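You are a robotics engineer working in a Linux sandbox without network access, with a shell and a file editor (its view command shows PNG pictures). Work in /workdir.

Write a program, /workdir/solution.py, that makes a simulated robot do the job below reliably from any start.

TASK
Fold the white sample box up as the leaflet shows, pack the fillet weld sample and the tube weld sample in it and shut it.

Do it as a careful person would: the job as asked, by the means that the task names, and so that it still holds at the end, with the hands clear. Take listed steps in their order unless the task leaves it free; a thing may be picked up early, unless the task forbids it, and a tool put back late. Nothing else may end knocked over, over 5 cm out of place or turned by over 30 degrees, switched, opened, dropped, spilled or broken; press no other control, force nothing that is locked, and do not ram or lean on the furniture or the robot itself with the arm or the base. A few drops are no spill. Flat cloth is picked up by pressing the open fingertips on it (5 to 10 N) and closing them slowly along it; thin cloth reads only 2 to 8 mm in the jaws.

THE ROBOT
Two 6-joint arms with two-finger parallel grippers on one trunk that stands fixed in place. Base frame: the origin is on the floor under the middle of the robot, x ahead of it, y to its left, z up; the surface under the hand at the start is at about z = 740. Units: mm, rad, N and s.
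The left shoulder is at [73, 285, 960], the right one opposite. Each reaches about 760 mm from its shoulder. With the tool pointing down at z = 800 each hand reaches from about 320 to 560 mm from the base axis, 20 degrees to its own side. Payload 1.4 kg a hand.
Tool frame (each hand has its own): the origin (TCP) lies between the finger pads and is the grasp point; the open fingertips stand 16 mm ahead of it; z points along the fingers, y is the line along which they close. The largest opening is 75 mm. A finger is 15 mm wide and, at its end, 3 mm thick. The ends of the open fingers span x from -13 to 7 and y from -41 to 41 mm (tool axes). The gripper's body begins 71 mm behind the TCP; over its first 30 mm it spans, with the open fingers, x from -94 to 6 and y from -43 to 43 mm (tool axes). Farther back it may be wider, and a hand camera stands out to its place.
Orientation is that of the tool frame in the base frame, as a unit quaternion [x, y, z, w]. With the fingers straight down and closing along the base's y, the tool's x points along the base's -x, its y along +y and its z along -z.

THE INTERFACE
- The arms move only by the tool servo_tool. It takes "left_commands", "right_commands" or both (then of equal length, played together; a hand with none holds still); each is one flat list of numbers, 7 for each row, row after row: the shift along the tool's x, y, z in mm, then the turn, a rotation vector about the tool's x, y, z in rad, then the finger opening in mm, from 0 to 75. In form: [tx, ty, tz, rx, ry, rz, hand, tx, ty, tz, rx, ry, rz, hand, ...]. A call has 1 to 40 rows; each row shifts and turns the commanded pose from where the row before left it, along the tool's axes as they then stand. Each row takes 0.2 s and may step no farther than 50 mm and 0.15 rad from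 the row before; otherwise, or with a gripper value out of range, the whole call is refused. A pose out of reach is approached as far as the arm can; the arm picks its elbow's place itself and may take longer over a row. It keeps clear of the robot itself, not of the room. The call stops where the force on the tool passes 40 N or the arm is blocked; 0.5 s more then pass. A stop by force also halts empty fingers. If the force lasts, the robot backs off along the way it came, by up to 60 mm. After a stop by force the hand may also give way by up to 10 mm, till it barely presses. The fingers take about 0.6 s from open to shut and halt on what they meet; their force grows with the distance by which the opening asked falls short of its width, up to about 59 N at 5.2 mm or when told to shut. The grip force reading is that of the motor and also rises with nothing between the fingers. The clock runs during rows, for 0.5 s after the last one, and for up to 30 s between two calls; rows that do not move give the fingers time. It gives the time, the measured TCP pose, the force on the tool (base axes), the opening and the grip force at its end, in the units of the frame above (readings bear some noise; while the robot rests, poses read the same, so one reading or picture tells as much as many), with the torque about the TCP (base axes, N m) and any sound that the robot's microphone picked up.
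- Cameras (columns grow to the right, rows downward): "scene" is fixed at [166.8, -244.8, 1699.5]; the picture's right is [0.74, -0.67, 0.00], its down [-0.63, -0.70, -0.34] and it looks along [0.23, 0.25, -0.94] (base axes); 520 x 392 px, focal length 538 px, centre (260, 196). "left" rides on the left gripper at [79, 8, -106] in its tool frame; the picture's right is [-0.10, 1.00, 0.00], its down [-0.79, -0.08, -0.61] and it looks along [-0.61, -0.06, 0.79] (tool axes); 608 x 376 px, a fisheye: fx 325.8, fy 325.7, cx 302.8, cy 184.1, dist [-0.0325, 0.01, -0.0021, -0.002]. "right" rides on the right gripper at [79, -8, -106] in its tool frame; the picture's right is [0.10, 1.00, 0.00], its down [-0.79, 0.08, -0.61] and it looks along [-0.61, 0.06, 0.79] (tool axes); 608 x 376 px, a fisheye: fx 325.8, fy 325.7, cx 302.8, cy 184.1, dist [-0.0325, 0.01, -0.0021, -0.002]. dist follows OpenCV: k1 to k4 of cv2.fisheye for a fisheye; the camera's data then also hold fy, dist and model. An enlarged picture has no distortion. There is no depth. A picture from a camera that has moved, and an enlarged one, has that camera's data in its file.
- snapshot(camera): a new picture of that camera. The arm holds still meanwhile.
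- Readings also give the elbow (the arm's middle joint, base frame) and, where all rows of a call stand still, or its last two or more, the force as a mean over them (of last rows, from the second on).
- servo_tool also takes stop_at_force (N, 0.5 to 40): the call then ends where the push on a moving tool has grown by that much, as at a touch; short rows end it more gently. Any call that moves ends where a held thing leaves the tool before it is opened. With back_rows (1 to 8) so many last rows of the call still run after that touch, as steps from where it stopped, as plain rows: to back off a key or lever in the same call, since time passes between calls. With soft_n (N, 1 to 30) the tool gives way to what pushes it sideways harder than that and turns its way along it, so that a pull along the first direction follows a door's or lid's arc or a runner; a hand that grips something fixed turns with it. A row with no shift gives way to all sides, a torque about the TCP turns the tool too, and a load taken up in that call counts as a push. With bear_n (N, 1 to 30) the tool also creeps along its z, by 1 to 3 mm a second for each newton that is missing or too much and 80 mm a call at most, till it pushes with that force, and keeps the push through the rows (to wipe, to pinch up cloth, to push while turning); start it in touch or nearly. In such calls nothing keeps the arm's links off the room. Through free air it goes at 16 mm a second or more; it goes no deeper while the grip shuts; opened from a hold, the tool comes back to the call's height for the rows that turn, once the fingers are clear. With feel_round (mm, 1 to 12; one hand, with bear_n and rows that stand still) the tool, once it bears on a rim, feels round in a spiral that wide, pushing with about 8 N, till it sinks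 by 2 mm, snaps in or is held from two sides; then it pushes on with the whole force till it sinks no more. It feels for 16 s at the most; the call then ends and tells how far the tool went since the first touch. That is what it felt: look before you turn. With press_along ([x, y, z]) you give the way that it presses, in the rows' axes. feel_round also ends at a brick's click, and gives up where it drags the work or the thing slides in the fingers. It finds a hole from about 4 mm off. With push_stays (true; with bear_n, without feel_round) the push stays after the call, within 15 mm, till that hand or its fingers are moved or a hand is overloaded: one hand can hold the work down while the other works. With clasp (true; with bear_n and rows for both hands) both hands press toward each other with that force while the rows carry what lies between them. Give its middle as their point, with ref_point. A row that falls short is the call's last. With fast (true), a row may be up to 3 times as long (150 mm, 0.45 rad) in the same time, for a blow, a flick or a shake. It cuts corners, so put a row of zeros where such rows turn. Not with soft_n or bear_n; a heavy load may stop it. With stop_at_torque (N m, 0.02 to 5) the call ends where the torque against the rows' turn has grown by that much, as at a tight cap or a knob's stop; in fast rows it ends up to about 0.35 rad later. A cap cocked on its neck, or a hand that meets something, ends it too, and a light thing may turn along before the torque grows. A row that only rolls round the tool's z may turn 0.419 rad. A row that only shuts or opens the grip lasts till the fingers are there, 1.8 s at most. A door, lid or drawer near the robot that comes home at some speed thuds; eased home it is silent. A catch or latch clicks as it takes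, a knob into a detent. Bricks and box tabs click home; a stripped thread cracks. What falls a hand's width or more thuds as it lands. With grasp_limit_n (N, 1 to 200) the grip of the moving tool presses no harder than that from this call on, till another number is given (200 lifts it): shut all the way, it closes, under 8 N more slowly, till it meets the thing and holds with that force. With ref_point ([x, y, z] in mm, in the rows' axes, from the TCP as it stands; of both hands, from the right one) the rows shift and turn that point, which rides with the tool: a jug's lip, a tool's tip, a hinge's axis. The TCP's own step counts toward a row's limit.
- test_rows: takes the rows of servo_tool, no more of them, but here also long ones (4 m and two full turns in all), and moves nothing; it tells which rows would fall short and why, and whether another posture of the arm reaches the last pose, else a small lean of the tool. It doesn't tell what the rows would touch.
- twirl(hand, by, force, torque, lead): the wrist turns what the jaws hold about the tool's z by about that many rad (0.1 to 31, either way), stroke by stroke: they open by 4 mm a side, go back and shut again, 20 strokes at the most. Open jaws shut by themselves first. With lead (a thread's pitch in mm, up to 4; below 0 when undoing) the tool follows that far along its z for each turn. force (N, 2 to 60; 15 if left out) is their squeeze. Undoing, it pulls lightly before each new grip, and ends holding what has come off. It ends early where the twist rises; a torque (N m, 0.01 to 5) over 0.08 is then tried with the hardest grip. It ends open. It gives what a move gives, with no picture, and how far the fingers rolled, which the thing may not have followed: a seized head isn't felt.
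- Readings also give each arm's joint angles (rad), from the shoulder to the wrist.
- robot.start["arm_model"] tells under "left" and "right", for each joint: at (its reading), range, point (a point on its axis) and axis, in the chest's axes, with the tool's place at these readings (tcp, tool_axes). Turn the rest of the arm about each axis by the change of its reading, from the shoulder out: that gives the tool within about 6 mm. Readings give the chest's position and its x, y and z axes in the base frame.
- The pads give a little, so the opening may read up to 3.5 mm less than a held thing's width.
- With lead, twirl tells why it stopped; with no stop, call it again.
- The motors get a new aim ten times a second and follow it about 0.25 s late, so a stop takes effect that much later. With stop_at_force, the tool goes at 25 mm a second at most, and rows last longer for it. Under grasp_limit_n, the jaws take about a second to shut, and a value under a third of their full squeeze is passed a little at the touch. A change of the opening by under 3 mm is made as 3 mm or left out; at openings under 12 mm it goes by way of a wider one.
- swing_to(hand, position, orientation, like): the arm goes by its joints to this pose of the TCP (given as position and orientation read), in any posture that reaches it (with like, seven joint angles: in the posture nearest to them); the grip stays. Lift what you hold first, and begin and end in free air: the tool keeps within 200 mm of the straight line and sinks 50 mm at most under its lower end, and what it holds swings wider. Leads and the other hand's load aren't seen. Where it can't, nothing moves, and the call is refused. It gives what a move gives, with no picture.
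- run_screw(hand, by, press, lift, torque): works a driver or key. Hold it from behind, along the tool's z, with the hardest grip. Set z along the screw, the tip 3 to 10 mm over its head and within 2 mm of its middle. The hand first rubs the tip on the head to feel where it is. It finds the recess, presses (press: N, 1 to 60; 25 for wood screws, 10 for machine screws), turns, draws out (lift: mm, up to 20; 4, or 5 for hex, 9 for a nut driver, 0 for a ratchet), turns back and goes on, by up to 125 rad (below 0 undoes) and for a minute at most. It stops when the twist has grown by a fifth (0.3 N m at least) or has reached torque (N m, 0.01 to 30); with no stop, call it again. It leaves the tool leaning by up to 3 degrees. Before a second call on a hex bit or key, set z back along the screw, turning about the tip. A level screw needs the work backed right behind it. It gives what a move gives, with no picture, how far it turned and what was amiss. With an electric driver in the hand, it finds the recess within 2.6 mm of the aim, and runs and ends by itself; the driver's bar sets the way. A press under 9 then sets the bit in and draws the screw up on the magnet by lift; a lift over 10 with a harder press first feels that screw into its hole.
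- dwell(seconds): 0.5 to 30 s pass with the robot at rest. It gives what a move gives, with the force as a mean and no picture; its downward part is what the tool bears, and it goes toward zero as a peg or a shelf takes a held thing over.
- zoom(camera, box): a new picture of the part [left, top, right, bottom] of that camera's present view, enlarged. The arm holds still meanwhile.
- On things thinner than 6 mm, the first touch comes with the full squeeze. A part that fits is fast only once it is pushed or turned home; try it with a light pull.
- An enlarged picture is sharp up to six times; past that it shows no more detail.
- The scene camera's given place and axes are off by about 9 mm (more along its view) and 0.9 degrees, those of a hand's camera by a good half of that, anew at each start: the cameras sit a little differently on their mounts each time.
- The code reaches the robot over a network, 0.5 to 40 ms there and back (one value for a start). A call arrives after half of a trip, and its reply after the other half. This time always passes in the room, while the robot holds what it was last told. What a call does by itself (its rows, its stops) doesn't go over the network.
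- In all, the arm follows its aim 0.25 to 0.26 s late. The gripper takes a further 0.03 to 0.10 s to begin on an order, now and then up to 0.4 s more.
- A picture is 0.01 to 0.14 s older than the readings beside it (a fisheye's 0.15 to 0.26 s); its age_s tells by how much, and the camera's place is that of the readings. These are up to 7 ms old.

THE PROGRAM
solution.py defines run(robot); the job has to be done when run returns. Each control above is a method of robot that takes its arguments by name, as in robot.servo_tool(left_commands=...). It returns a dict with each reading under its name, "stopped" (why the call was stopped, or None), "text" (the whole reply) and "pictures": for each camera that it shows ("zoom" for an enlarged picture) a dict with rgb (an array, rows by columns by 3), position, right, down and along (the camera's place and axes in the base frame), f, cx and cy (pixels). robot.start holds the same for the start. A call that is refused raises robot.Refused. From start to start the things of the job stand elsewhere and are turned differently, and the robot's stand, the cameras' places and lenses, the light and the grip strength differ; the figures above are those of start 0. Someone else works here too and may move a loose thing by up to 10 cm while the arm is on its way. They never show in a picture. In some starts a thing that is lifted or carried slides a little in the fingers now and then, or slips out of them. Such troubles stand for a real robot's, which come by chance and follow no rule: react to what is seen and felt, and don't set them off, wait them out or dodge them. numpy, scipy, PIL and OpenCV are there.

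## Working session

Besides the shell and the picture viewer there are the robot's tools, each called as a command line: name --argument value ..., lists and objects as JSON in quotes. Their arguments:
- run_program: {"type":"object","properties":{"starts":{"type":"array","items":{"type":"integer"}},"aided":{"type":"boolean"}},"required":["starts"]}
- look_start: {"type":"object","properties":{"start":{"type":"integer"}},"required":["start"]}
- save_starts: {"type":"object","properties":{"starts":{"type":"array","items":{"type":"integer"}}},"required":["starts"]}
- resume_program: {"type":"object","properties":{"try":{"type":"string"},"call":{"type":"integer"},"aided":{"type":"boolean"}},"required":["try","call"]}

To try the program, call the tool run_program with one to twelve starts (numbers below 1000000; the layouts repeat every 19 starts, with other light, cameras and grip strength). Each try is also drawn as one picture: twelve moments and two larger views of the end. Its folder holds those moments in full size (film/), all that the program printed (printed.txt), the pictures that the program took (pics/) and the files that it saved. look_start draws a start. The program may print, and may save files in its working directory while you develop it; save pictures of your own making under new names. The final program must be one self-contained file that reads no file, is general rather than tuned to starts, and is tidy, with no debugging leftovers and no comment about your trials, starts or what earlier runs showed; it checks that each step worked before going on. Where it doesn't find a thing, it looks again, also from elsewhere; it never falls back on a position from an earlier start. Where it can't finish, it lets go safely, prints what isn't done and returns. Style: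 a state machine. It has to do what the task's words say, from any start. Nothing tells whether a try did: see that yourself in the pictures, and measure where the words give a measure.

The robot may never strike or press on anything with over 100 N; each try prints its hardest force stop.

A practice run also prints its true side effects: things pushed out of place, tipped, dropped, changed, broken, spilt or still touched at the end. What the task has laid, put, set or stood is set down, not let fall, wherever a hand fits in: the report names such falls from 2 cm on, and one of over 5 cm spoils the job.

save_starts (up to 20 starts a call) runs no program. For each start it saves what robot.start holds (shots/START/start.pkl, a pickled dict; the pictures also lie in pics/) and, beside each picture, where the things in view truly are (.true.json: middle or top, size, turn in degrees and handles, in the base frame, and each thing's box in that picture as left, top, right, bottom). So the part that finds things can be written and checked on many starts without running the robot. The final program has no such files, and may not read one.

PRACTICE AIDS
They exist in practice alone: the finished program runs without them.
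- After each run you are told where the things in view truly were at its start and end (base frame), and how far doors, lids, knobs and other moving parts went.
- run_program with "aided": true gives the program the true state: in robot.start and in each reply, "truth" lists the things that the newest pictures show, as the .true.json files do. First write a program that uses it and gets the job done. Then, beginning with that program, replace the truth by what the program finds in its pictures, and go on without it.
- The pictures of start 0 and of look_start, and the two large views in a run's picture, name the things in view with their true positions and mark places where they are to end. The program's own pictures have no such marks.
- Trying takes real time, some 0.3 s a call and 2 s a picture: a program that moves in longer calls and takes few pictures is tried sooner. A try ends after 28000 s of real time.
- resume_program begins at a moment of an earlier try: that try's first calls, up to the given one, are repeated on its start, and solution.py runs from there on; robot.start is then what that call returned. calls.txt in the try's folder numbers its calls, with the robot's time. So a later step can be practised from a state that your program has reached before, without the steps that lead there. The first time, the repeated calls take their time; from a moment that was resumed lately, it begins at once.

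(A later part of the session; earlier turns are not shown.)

View /workdir/tmp/a.png

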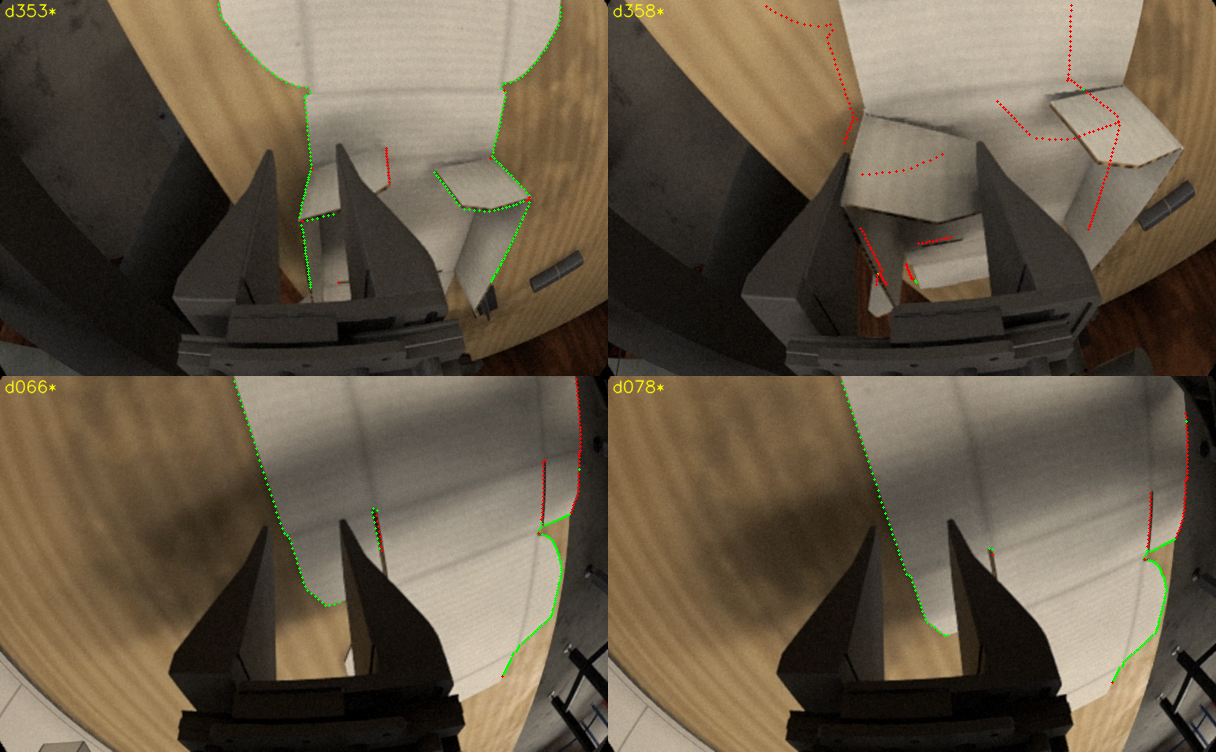

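```bash
cd /workdir; ls; wc -l src/*.py
```

```text
exp1.py
exp10.py
exp11.py
exp12.py
exp13.py
exp14.py
exp15.py
exp16.py
exp17.py
exp18.py
exp19.py
exp2.py
exp20.py
exp3.py
exp4.py
exp5.py
exp6.py
exp7.py
exp8.py
exp9.py
fake.py
geo.py
last.sh
layouts.txt
lg.sh
mk.sh
mont.py
patch.py
pics
pv.py
rect.py
rect2.py
runs
shots
solution.py
src
src_bak_066
src_bak_069
start0
t1.py
t10.py
t11.py
t12.py
t13.py
t14.py
t15.py
t16.py
t17.py
t18.py
t19.py
t2.py
t20.py
t21.py
t22.py
t3.py
t30.py
t31.py
t32.py
t33.py
t34.py
t35.py
t36.py
t4.py
t5.py
t6.py
t7.py
t8.py
t9.py
tmp
top.py
viz.py
why.py
   128 src/a_base.py
   183 src/b_rig.py
    88 src/c_model.py
   235 src/d_fit.py
   147 src/dev.py
   100 src/e_table.py
   368 src/e_world.py
   121 src/f_plan.py
   525 src/g_crew.py
   271 src/h_strokes.py
   106 src/i_pack.py
    61 src/j_steps.py
   181 src/k_task.py
  2514 total
```

```bash
cd /workdir; cat src/a_base.py src/b_rig.py src/c_model.py
```

```text
import collections
import copy
import itertools
import math
import numpy as np
import cv2
from scipy import ndimage
from scipy.spatial.transform import Rotation

LENGTHWISE, CROSSWISE, UP = np.eye(3)


def unit(v):
    v = np.asarray(v, float)
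    return v / np.linalg.norm(v)


def dot(a, b):
    return np.sum(a * b, -1)


def cross(a, b):
    a, b = np.asarray(a, float), np.asarray(b, float)
    return a[..., [1, 2, 0]] * b[..., [2, 0, 1]] - a[..., [2, 0, 1]] * b[..., [1, 2, 0]]


def level(azimuth):
    return np.stack([np.cos(azimuth), np.sin(azimuth), 0.0 * azimuth], -1)


def tipped(out, angle):
    """Straight up, tipped toward out by an angle."""
    angle = np.asarray(angle)[..., None]
    return out * np.sin(angle) + UP * np.cos(angle)


def rot(vec):
    return cv2.Rodrigues(np.asarray(vec, float))[0]


def about(axis, degrees):
    return rot(np.asarray(axis, float) * math.radians(degrees))


def rotvec(R):
    return Rotation.from_matrix(R).as_rotvec()


def pose(R=None, p=(0, 0, 0)):
    T = np.eye(4)
    if R is not None:
        T[:3, :3] = R
    T[:3, 3] = p
    return T


def inv(T):
    return pose(T[:3, :3].T, -T[:3, :3].T @ T[:3, 3])


def apply(T, P):
    return np.asarray(P, float) @ T[:3, :3].T + T[:3, 3]


def aim(along, closing):
    """Tool orientation with the fingers along one direction, closing along the other."""
    z = unit(along)
    y = unit(np.asarray(closing, float) - z * np.dot(closing, z))
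    return np.column_stack([cross(y, z), y, z])


def blend(A, B, s):
    turn = rotvec(A[:3, :3].T @ B[:3, :3])
    return pose(A[:3, :3] @ rot(s * turn), A[:3, 3] + s * (B[:3, 3] - A[:3, 3]))


def wrap(a):
    return (a + math.pi) % (2 * math.pi) - math.pi


SIDE = {'left': 1.0, 'right': -1.0}
JOINT_LOW = np.array([-2.583, -1.536, 0.035, -1.536, 0.035, -2.059])
JOINT_HIGH = np.array([3.019, 2.059, 3.054, 1.536, 3.107, 2.059])
ROOT = np.array([60.0, 300.0, 960.0])
SHOULDER, UPPER_ARM, FOREARM, FOREARM_BEND, WRIST, HAND, CRANK = 20.0, 264.0, 252.25, 0.2402, 74.0, 166.35, 44.1


def joints_for(hand, T):
    """The six joint angles for tool poses, and how many mm of stretch the arm has left."""
    s, x, z = SIDE[hand], T[..., :3, 0], T[..., :3, 2]
    knuckle = T[..., :3, 3] - HAND * z - CRANK * x - ROOT * [1, s, 1]
    azimuth = np.arctan2(knuckle[..., 1], knuckle[..., 0])
    out, across = level(azimuth), level(azimuth + math.pi / 2)
    pitch = np.arctan2(dot(z, out), z[..., 2]) % (2 * math.pi)
    r = dot(knuckle, out) - SHOULDER - WRIST * np.sin(pitch)
    h = knuckle[..., 2] - WRIST * np.cos(pitch)
    d = np.hypot(r, h)
    bend = np.arccos(np.clip((d * d - UPPER_ARM ** 2 - FOREARM ** 2) / (2 * UPPER_ARM * FOREARM), -1, 1))
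    shoulder = np.arctan2(r, h) - np.arctan2(FOREARM * np.sin(bend), UPPER_ARM + FOREARM * np.cos(bend))
    elbow = bend + FOREARM_BEND
    ahead = tipped(out, pitch + math.pi / 2)
    roll = np.arctan2(dot(x, cross(z, ahead)), dot(x, ahead))
    yaw = math.pi / 2 + s * np.arcsin(np.clip(dot(z, across), -1, 1))
    return np.stack([-s * azimuth, shoulder, elbow, pitch - shoulder - elbow, yaw, -s * roll], -1), UPPER_ARM + FOREARM - d


def arm_at(hand, q):
    """For joint angles: the tool's pose, points on the six joint axes, and their directions."""
    s = SIDE[hand]
    out, across = level(-s * q[..., 0]), level(math.pi / 2 - s * q[..., 0])
    root = ROOT * [1, s, 1] + 0 * out
    shoulder = root + SHOULDER * out
    elbow = shoulder + UPPER_ARM * tipped(out, q[..., 1])
    wrist = elbow + FOREARM * tipped(out, q[..., 1] + q[..., 2] - FOREARM_BEND)
    pitch = q[..., 1:4].sum(-1)
    link, ahead = tipped(out, pitch), tipped(out, pitch + math.pi / 2)
    knuckle = wrist + WRIST * link
    z = link * np.sin(q[..., 4:5]) - s * across * np.cos(q[..., 4:5])
    x = ahead * np.cos(q[..., 5:]) - s * cross(z, ahead) * np.sin(q[..., 5:])
    T = np.zeros(q.shape[:-1] + (4, 4))
    T[..., :3, :] = np.stack([x, cross(z, x), z, knuckle + HAND * z + CRANK * x], -1)
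    T[..., 3, 3] = 1
    return (T, np.stack([root, shoulder, elbow, wrist, knuckle, knuckle], -2),
            np.stack([-s * UP + 0 * out, across, across, across, -s * ahead, -s * z], -2))


def joint_axes(hand, T):
    return arm_at(hand, joints_for(hand, T)[0])[1:]


HANDS = ('left', 'right')
# How far each joint comes to rest behind its command, going down and going up.
LAG_LOW = np.radians([-0.22, -0.75, -0.75, -0.15, -0.25, -0.45])
LAG_HIGH = np.radians([0.22, 0.75, 0.30, 0.45, 0.25, 0.45])
LAG_GAIN = 4.0
STIFFNESS = np.array([80.0, 80.0, 80.0, 10.0, 10.0, 10.0]) * 1000  # N mm / rad
MOST_OFFSET = 108.0  # A command much farther than this from the hand counts as blocked.
TIP = np.array([-1.5, 0.0, 16.5])
NO_PUSH = np.zeros(3)


class Trouble(Exception):
    """A step cannot be done as planned."""


class Way:
    """A stop on a hand's way: tool pose, finger opening, the force to put on the world, mm a row to get there,
    and the point of the tool that pushes."""

    def __init__(self, T, opening=None, push=NO_PUSH, pace=30.0, point=TIP):
        self.T, self.opening, self.push, self.pace, self.point = T, opening, np.asarray(push, float), pace, point


def turned_about(point, vec):
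    R = rot(vec)
    return pose(R, point - R @ point)


def tip_jacobian(hand, q, point=TIP):
    T, points, axes = arm_at(hand, q)
    tip = dot(T[..., :3, :3], point[..., None, :]) + T[..., :3, 3]
    return cross(axes, tip[..., None, :] - points)


def loaded(hand, q, push, point=TIP):
    """The joint command that makes a point of the tool push with a force while the joints stand at q."""
    return q + dot(tip_jacobian(hand, q, point), push[..., None, :]) / STIFFNESS


def spare_turn(q):
    """How far the joints are from their ends, in half degrees, which weigh like mm of clearance."""
    return 2 * np.degrees(np.minimum(q - JOINT_LOW, JOINT_HIGH - q)).min(-1)


def spare_reach(hand, T):
    q, stretch = joints_for(hand, T)
    return np.minimum(2 * stretch, spare_turn(q))


class Rig:
    """The two arms, driven by absolute poses in terms of their readings, with the joints' friction led."""

    def __init__(self, robot):
        self.robot = robot
        self.at, self.force, self.torque, self.width, self.squeeze, self.joints = {}, {}, {}, {}, {}, {}
        self.read(robot.start)
        self.goal = {h: self.at[h].copy() for h in HANDS}
        self.cmd = {h: self.at[h].copy() for h in HANDS}
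        self.lead = {h: np.zeros(6) for h in HANDS}
        self.trim = {h: np.zeros(6) for h in HANDS}
        self.push = {h: NO_PUSH for h in HANDS}
        self.opening = {h: float(self.width[h]) for h in HANDS}
        self.clicks = 0

    def read(self, reply):
        self.reply = reply
        for h in HANDS:
            if h + '_position' in reply:
                self.at[h] = pose(Rotation.from_quat(reply[h + '_orientation']).as_matrix(), reply[h + '_position'])
                self.force[h] = np.array(reply[h + '_force'], float)
                self.torque[h] = np.array(reply[h + '_torque'], float)
                self.width[h] = reply[h + '_width']
                self.squeeze[h] = reply[h + '_gripper_force']
                self.joints[h] = np.delete(reply[h + '_joint angles'], 2)

    def row(self, hand, way):
        q = joints_for(hand, way.T)[0]
        change = wrap(q - joints_for(hand, self.goal[hand])[0])
        self.lead[hand] = np.clip(self.lead[hand] + LAG_GAIN * change, LAG_LOW, LAG_HIGH)
        self.trim[hand] = self.trim[hand] * math.exp(-np.abs(change).max() / 0.5)
        bent = loaded(hand, q, way.push, way.point) - q
        bent *= MOST_OFFSET / max(MOST_OFFSET, np.linalg.norm(arm_at(hand, q + bent)[0][:3, 3] - way.T[:3, 3]))
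        step = inv(self.cmd[hand]) @ arm_at(hand, q + bent + self.lead[hand] + self.trim[hand])[0]
        shift, turn = step[:3, 3], rotvec(step[:3, :3])
        shift = shift * min(1.0, 49.5 / max(np.linalg.norm(shift), 1e-9))
        turn = turn * min(1.0, 0.149 / max(np.linalg.norm(turn), 1e-9))
        self.cmd[hand] = self.cmd[hand] @ pose(rot(turn), shift)
        self.goal[hand], self.opening[hand], self.push[hand] = way.T.copy(), way.opening, way.push
        return [float(v) for v in (*shift, *turn, min(75.0, max(0.0, way.opening)))]

    def play(self, tracks, rest=1, **options):
        """Plays rows given as {hand: [Way, ...]}; returns why it stopped, or None."""
        for h, track in tracks.items():
            if min(spare_reach(h, way.T) for way in track) < 2:
                raise Trouble(f'the {h} hand cannot reach')
        count = max(len(t) for t in tracks.values()) + rest
        for first in range(0, count, 40):
            span = range(first, min(first + 40, count))
            commands = {h + '_commands': [v for i in span for v in self.row(h, track[min(i, len(track) - 1)])]
                        for h, track in tracks.items()}
            self.read(self.robot.servo_tool(**commands, **options))
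            self.clicks += sum(line.count('click') for line in self.reply['text'].splitlines() if 'heard' in line)
            short = [h for h in tracks if f'{h} hand out of reach' in self.reply['text']]
            for h in HANDS if self.reply['stopped'] else short:
                self.lose_track(h)
            if self.reply['stopped'] or short:
                return self.reply['stopped'] or 'out of reach'
        return None

    def could_play(self, tracks):
        """Asks the robot whether these rows are clear of its own body and within its reach; nothing moves."""
        trial, commands = copy.copy(self), {}
        vars(trial).update({name: dict(value) for name, value in vars(self).items() if isinstance(value, dict)})
        for h, track in tracks.items():
            last, rows, stride = self.cmd[h], [], math.ceil(len(track) / 40)
            for left, way in zip(range(len(track) - 1, -1, -1), track):
                opening = trial.row(h, way)[-1]
                if left % stride == 0:
                    step, last = inv(last) @ trial.cmd[h], trial.cmd[h]
                    rows += [float(v) for v in (*step[:3, 3], *rotvec(step[:3, :3]), opening)]
            commands[h + '_commands'] = rows
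        try:
            return 'would fall short' not in self.robot.test_rows(**commands)['text']
        except self.robot.Refused:
            return False

    def lose_track(self, hand):
        """The robot has put its own command in place of ours: start again from the readings."""
        self.goal[hand], self.push[hand], self.trim[hand] = self.at[hand].copy(), NO_PUSH, np.zeros(6)
        self.cmd[hand] = arm_at(hand, joints_for(hand, self.at[hand])[0] + self.lead[hand])[0]

    def track(self, hand, ways):
        """Rows from the last goal through these stops."""
        rows = []
        last = Way(self.goal[hand], self.opening[hand], self.push[hand])
        for way in ways:
            opening = last.opening if way.opening is None else way.opening
            shift = np.linalg.norm(way.T[:3, 3] - last.T[:3, 3]) + abs(opening - last.opening) / 2
            angle = np.linalg.norm(rotvec(last.T[:3, :3].T @ way.T[:3, :3]))
            n = math.ceil(max(1, shift / way.pace, angle / 0.12, np.linalg.norm(way.push - last.push) / 2.5))
            rows += [Way(blend(last.T, way.T, s), last.opening + s * (opening - last.opening), last.push + s * (way.push - last.push),
                         point=way.point) for s in np.arange(1, n + 1) / n]
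            last = rows[-1]
        return rows

    def move(self, hand, *ways, rest=1, **options):
        return self.play({hand: self.track(hand, ways)}, rest, **options)

    def felt(self, hand):
        """The force that the fingertips put on the world, from how far the joints are held off their command."""
        q = joints_for(hand, self.at[hand])[0]
        off = wrap(joints_for(hand, self.cmd[hand])[0] - q) - self.lead[hand]
        doubt = (LAG_HIGH - LAG_LOW) / 2
        return np.linalg.lstsq(tip_jacobian(hand, q) / (STIFFNESS * doubt)[:, None], off / doubt, rcond=None)[0]

    def miss(self, hand):
        return self.goal[hand][:3, 3] - self.at[hand][:3, 3]

    def settle(self, hand, within=1.0, tries=3):
        """In free air, takes out what friction has left between the goal and the readings."""
        for _ in range(tries):
            goal, miss = self.goal[hand], np.linalg.norm(self.miss(hand))
            if miss > 6 or np.linalg.norm(rotvec(goal[:3, :3].T @ self.at[hand][:3, :3])) > 0.03:
                self.lose_track(hand)
                self.move(hand, Way(goal))
                continue
            if miss < within:
                break
            error = wrap(joints_for(hand, self.goal[hand])[0] - joints_for(hand, self.at[hand])[0])
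            lead = np.clip(self.lead[hand] + LAG_GAIN * error, LAG_LOW, LAG_HIGH)
            self.trim[hand] = self.trim[hand] + 0.8 * error * (np.abs(lead - self.lead[hand]) < np.abs(error))
            self.lead[hand] = lead
            self.move(hand, Way(self.goal[hand]))

    def snap(self, camera):
        self.reply = self.robot.snapshot(camera=camera)
        return self.reply['pictures'][camera]

    def zoom(self, camera, box):
        self.reply = self.robot.zoom(camera=camera, box=[int(v) for v in box])
        return self.reply['pictures']['zoom']


TABLE = 740.0
CARD = 3.0


def mirrored(points):
    return [(-x, y) for x, y in points]


def flipped(points):
    return [(x, -y) for x, y in points]


def whole(half):
    return half + mirrored(half)[::-1]


SIDE_SHAPE = [(76.5, -78.2), (135.0, -78.2), (135.0, 78.2), (76.5, 78.2)]
EAR_SHAPE = [(79.7, 78.2), (132.7, 78.2), (132.7, 118.0), (122.5, 137.4), (79.7, 137.4)]
WING_SHAPE = [(72.0, 145.2), (82.0, 147.2), (92.0, 153.7), (102.0, 165.0), (112.0, 180.0), (122.3, 200.0), (122.3, 266.0), (72.0, 285.5)]
# name: (parent, a point of the crease, its axis, the outline on the flat blank)
PANELS = {
    'base': (None, None, None, whole([(76.5, -81.5), (76.5, 81.5)])),
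    'side+': ('base', (76.5, 0), (0, -1), SIDE_SHAPE),
    'side-': ('base', (-76.5, 0), (0, 1), mirrored(SIDE_SHAPE)),
    'back ear+': ('side+', (0, 78.2), (1, 0), EAR_SHAPE),
    'back ear-': ('side-', (0, 78.2), (1, 0), mirrored(EAR_SHAPE)),
    'front ear+': ('side+', (0, -78.2), (-1, 0), flipped(EAR_SHAPE)),
    'front ear-': ('side-', (0, -78.2), (-1, 0), flipped(mirrored(EAR_SHAPE))),
    'front': ('base', (0, -81.5), (-1, 0), whole([(78.0, -139.8), (78.0, -81.5)])),
    'top': ('front', (0, -139.8), (-1, 0), whole([(74.0, -146.5), (74.0, -139.8)])),
    'inner': ('top', (0, -146.5), (-1, 0), whole([(71.0, -202.0), (74.0, -146.5)])),
    'back': ('base', (0, 81.5), (1, 0), whole([(76.5, 81.5), (76.5, 139.8)])),
    'lid': ('back', (0, 139.8), (1, 0), whole([(72.0, 139.8), (72.0, 293.0)])),
    'wing+': ('lid', (72.0, 0), (0, -1), WING_SHAPE),
    'wing-': ('lid', (-72.0, 0), (0, 1), mirrored(WING_SHAPE)),
    'flap': ('lid', (0, 293.0), (1, 0), whole([(67.0, 293.0), (55.5, 341.5)])),
}


def panel_poses(angles):
    """Where each panel of the flat blank (mid-plane at z = 0) lies in the box frame, for crease angles in degrees."""
    poses = {}
    for name, (parent, point, axis, _) in PANELS.items():
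        if parent is None:
            poses[name] = pose(p=(0, 0, CARD / 2))
        else:
            R = rot(np.array([*axis, 0.0]) * math.radians(angles.get(name, 0.0)))
            p = np.array([*point, 0.0])
            poses[name] = poses[parent] @ pose(R, p - R @ p)
    return poses


class Camera:
    """A picture with its lens."""

    def __init__(self, picture):
        self.rgb = np.asarray(picture['rgb'])
        axes = np.column_stack([picture['right'], picture['down'], picture['along']])
        u, _, vt = np.linalg.svd(axes)
        self.T = pose(u @ vt, picture['position'])
        self.f = np.array([picture['f'], picture.get('fy', picture['f'])], float)
        self.centre = np.array([picture['cx'], picture['cy']], float) - 0.5
        self.dist = np.asarray(picture['dist'], float) if picture.get('model') == 'fisheye' else None
        self.size = np.array(self.rgb.shape[1::-1])

    def pixels(self, P):
        """Pixels of points given in the camera's frame."""
        if self.dist is None:
            return self.centre + self.f * P[..., :2] / np.maximum(P[..., 2:], 1e-3)
        r = np.maximum(np.hypot(P[..., 0], P[..., 1]), 1e-9)
        t = np.minimum(np.arctan2(r, P[..., 2]), 1.4)
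        k, s = self.dist, t * t
        return self.centre + self.f * P[..., :2] * (t * (1 + s * (k[0] + s * (k[1] + s * (k[2] + s * k[3])))) / r)[..., None]

    def rays(self, uv):
        """Unit rays, in the camera's frame, through pixels."""
        m = (np.asarray(uv, float) - self.centre) / self.f
        if self.dist is None:
            d = np.concatenate([m, np.ones_like(m[..., :1])], -1)
            return d / np.linalg.norm(d, axis=-1, keepdims=True)
        r = np.maximum(np.linalg.norm(m, axis=-1), 1e-9)
        t, k = r.copy(), self.dist
        for _ in range(8):
            s = t * t
            t = r / (1 + s * (k[0] + s * (k[1] + s * (k[2] + s * k[3]))))
        return np.concatenate([m * (np.sin(t) / r)[..., None], np.cos(t)[..., None]], -1)
```

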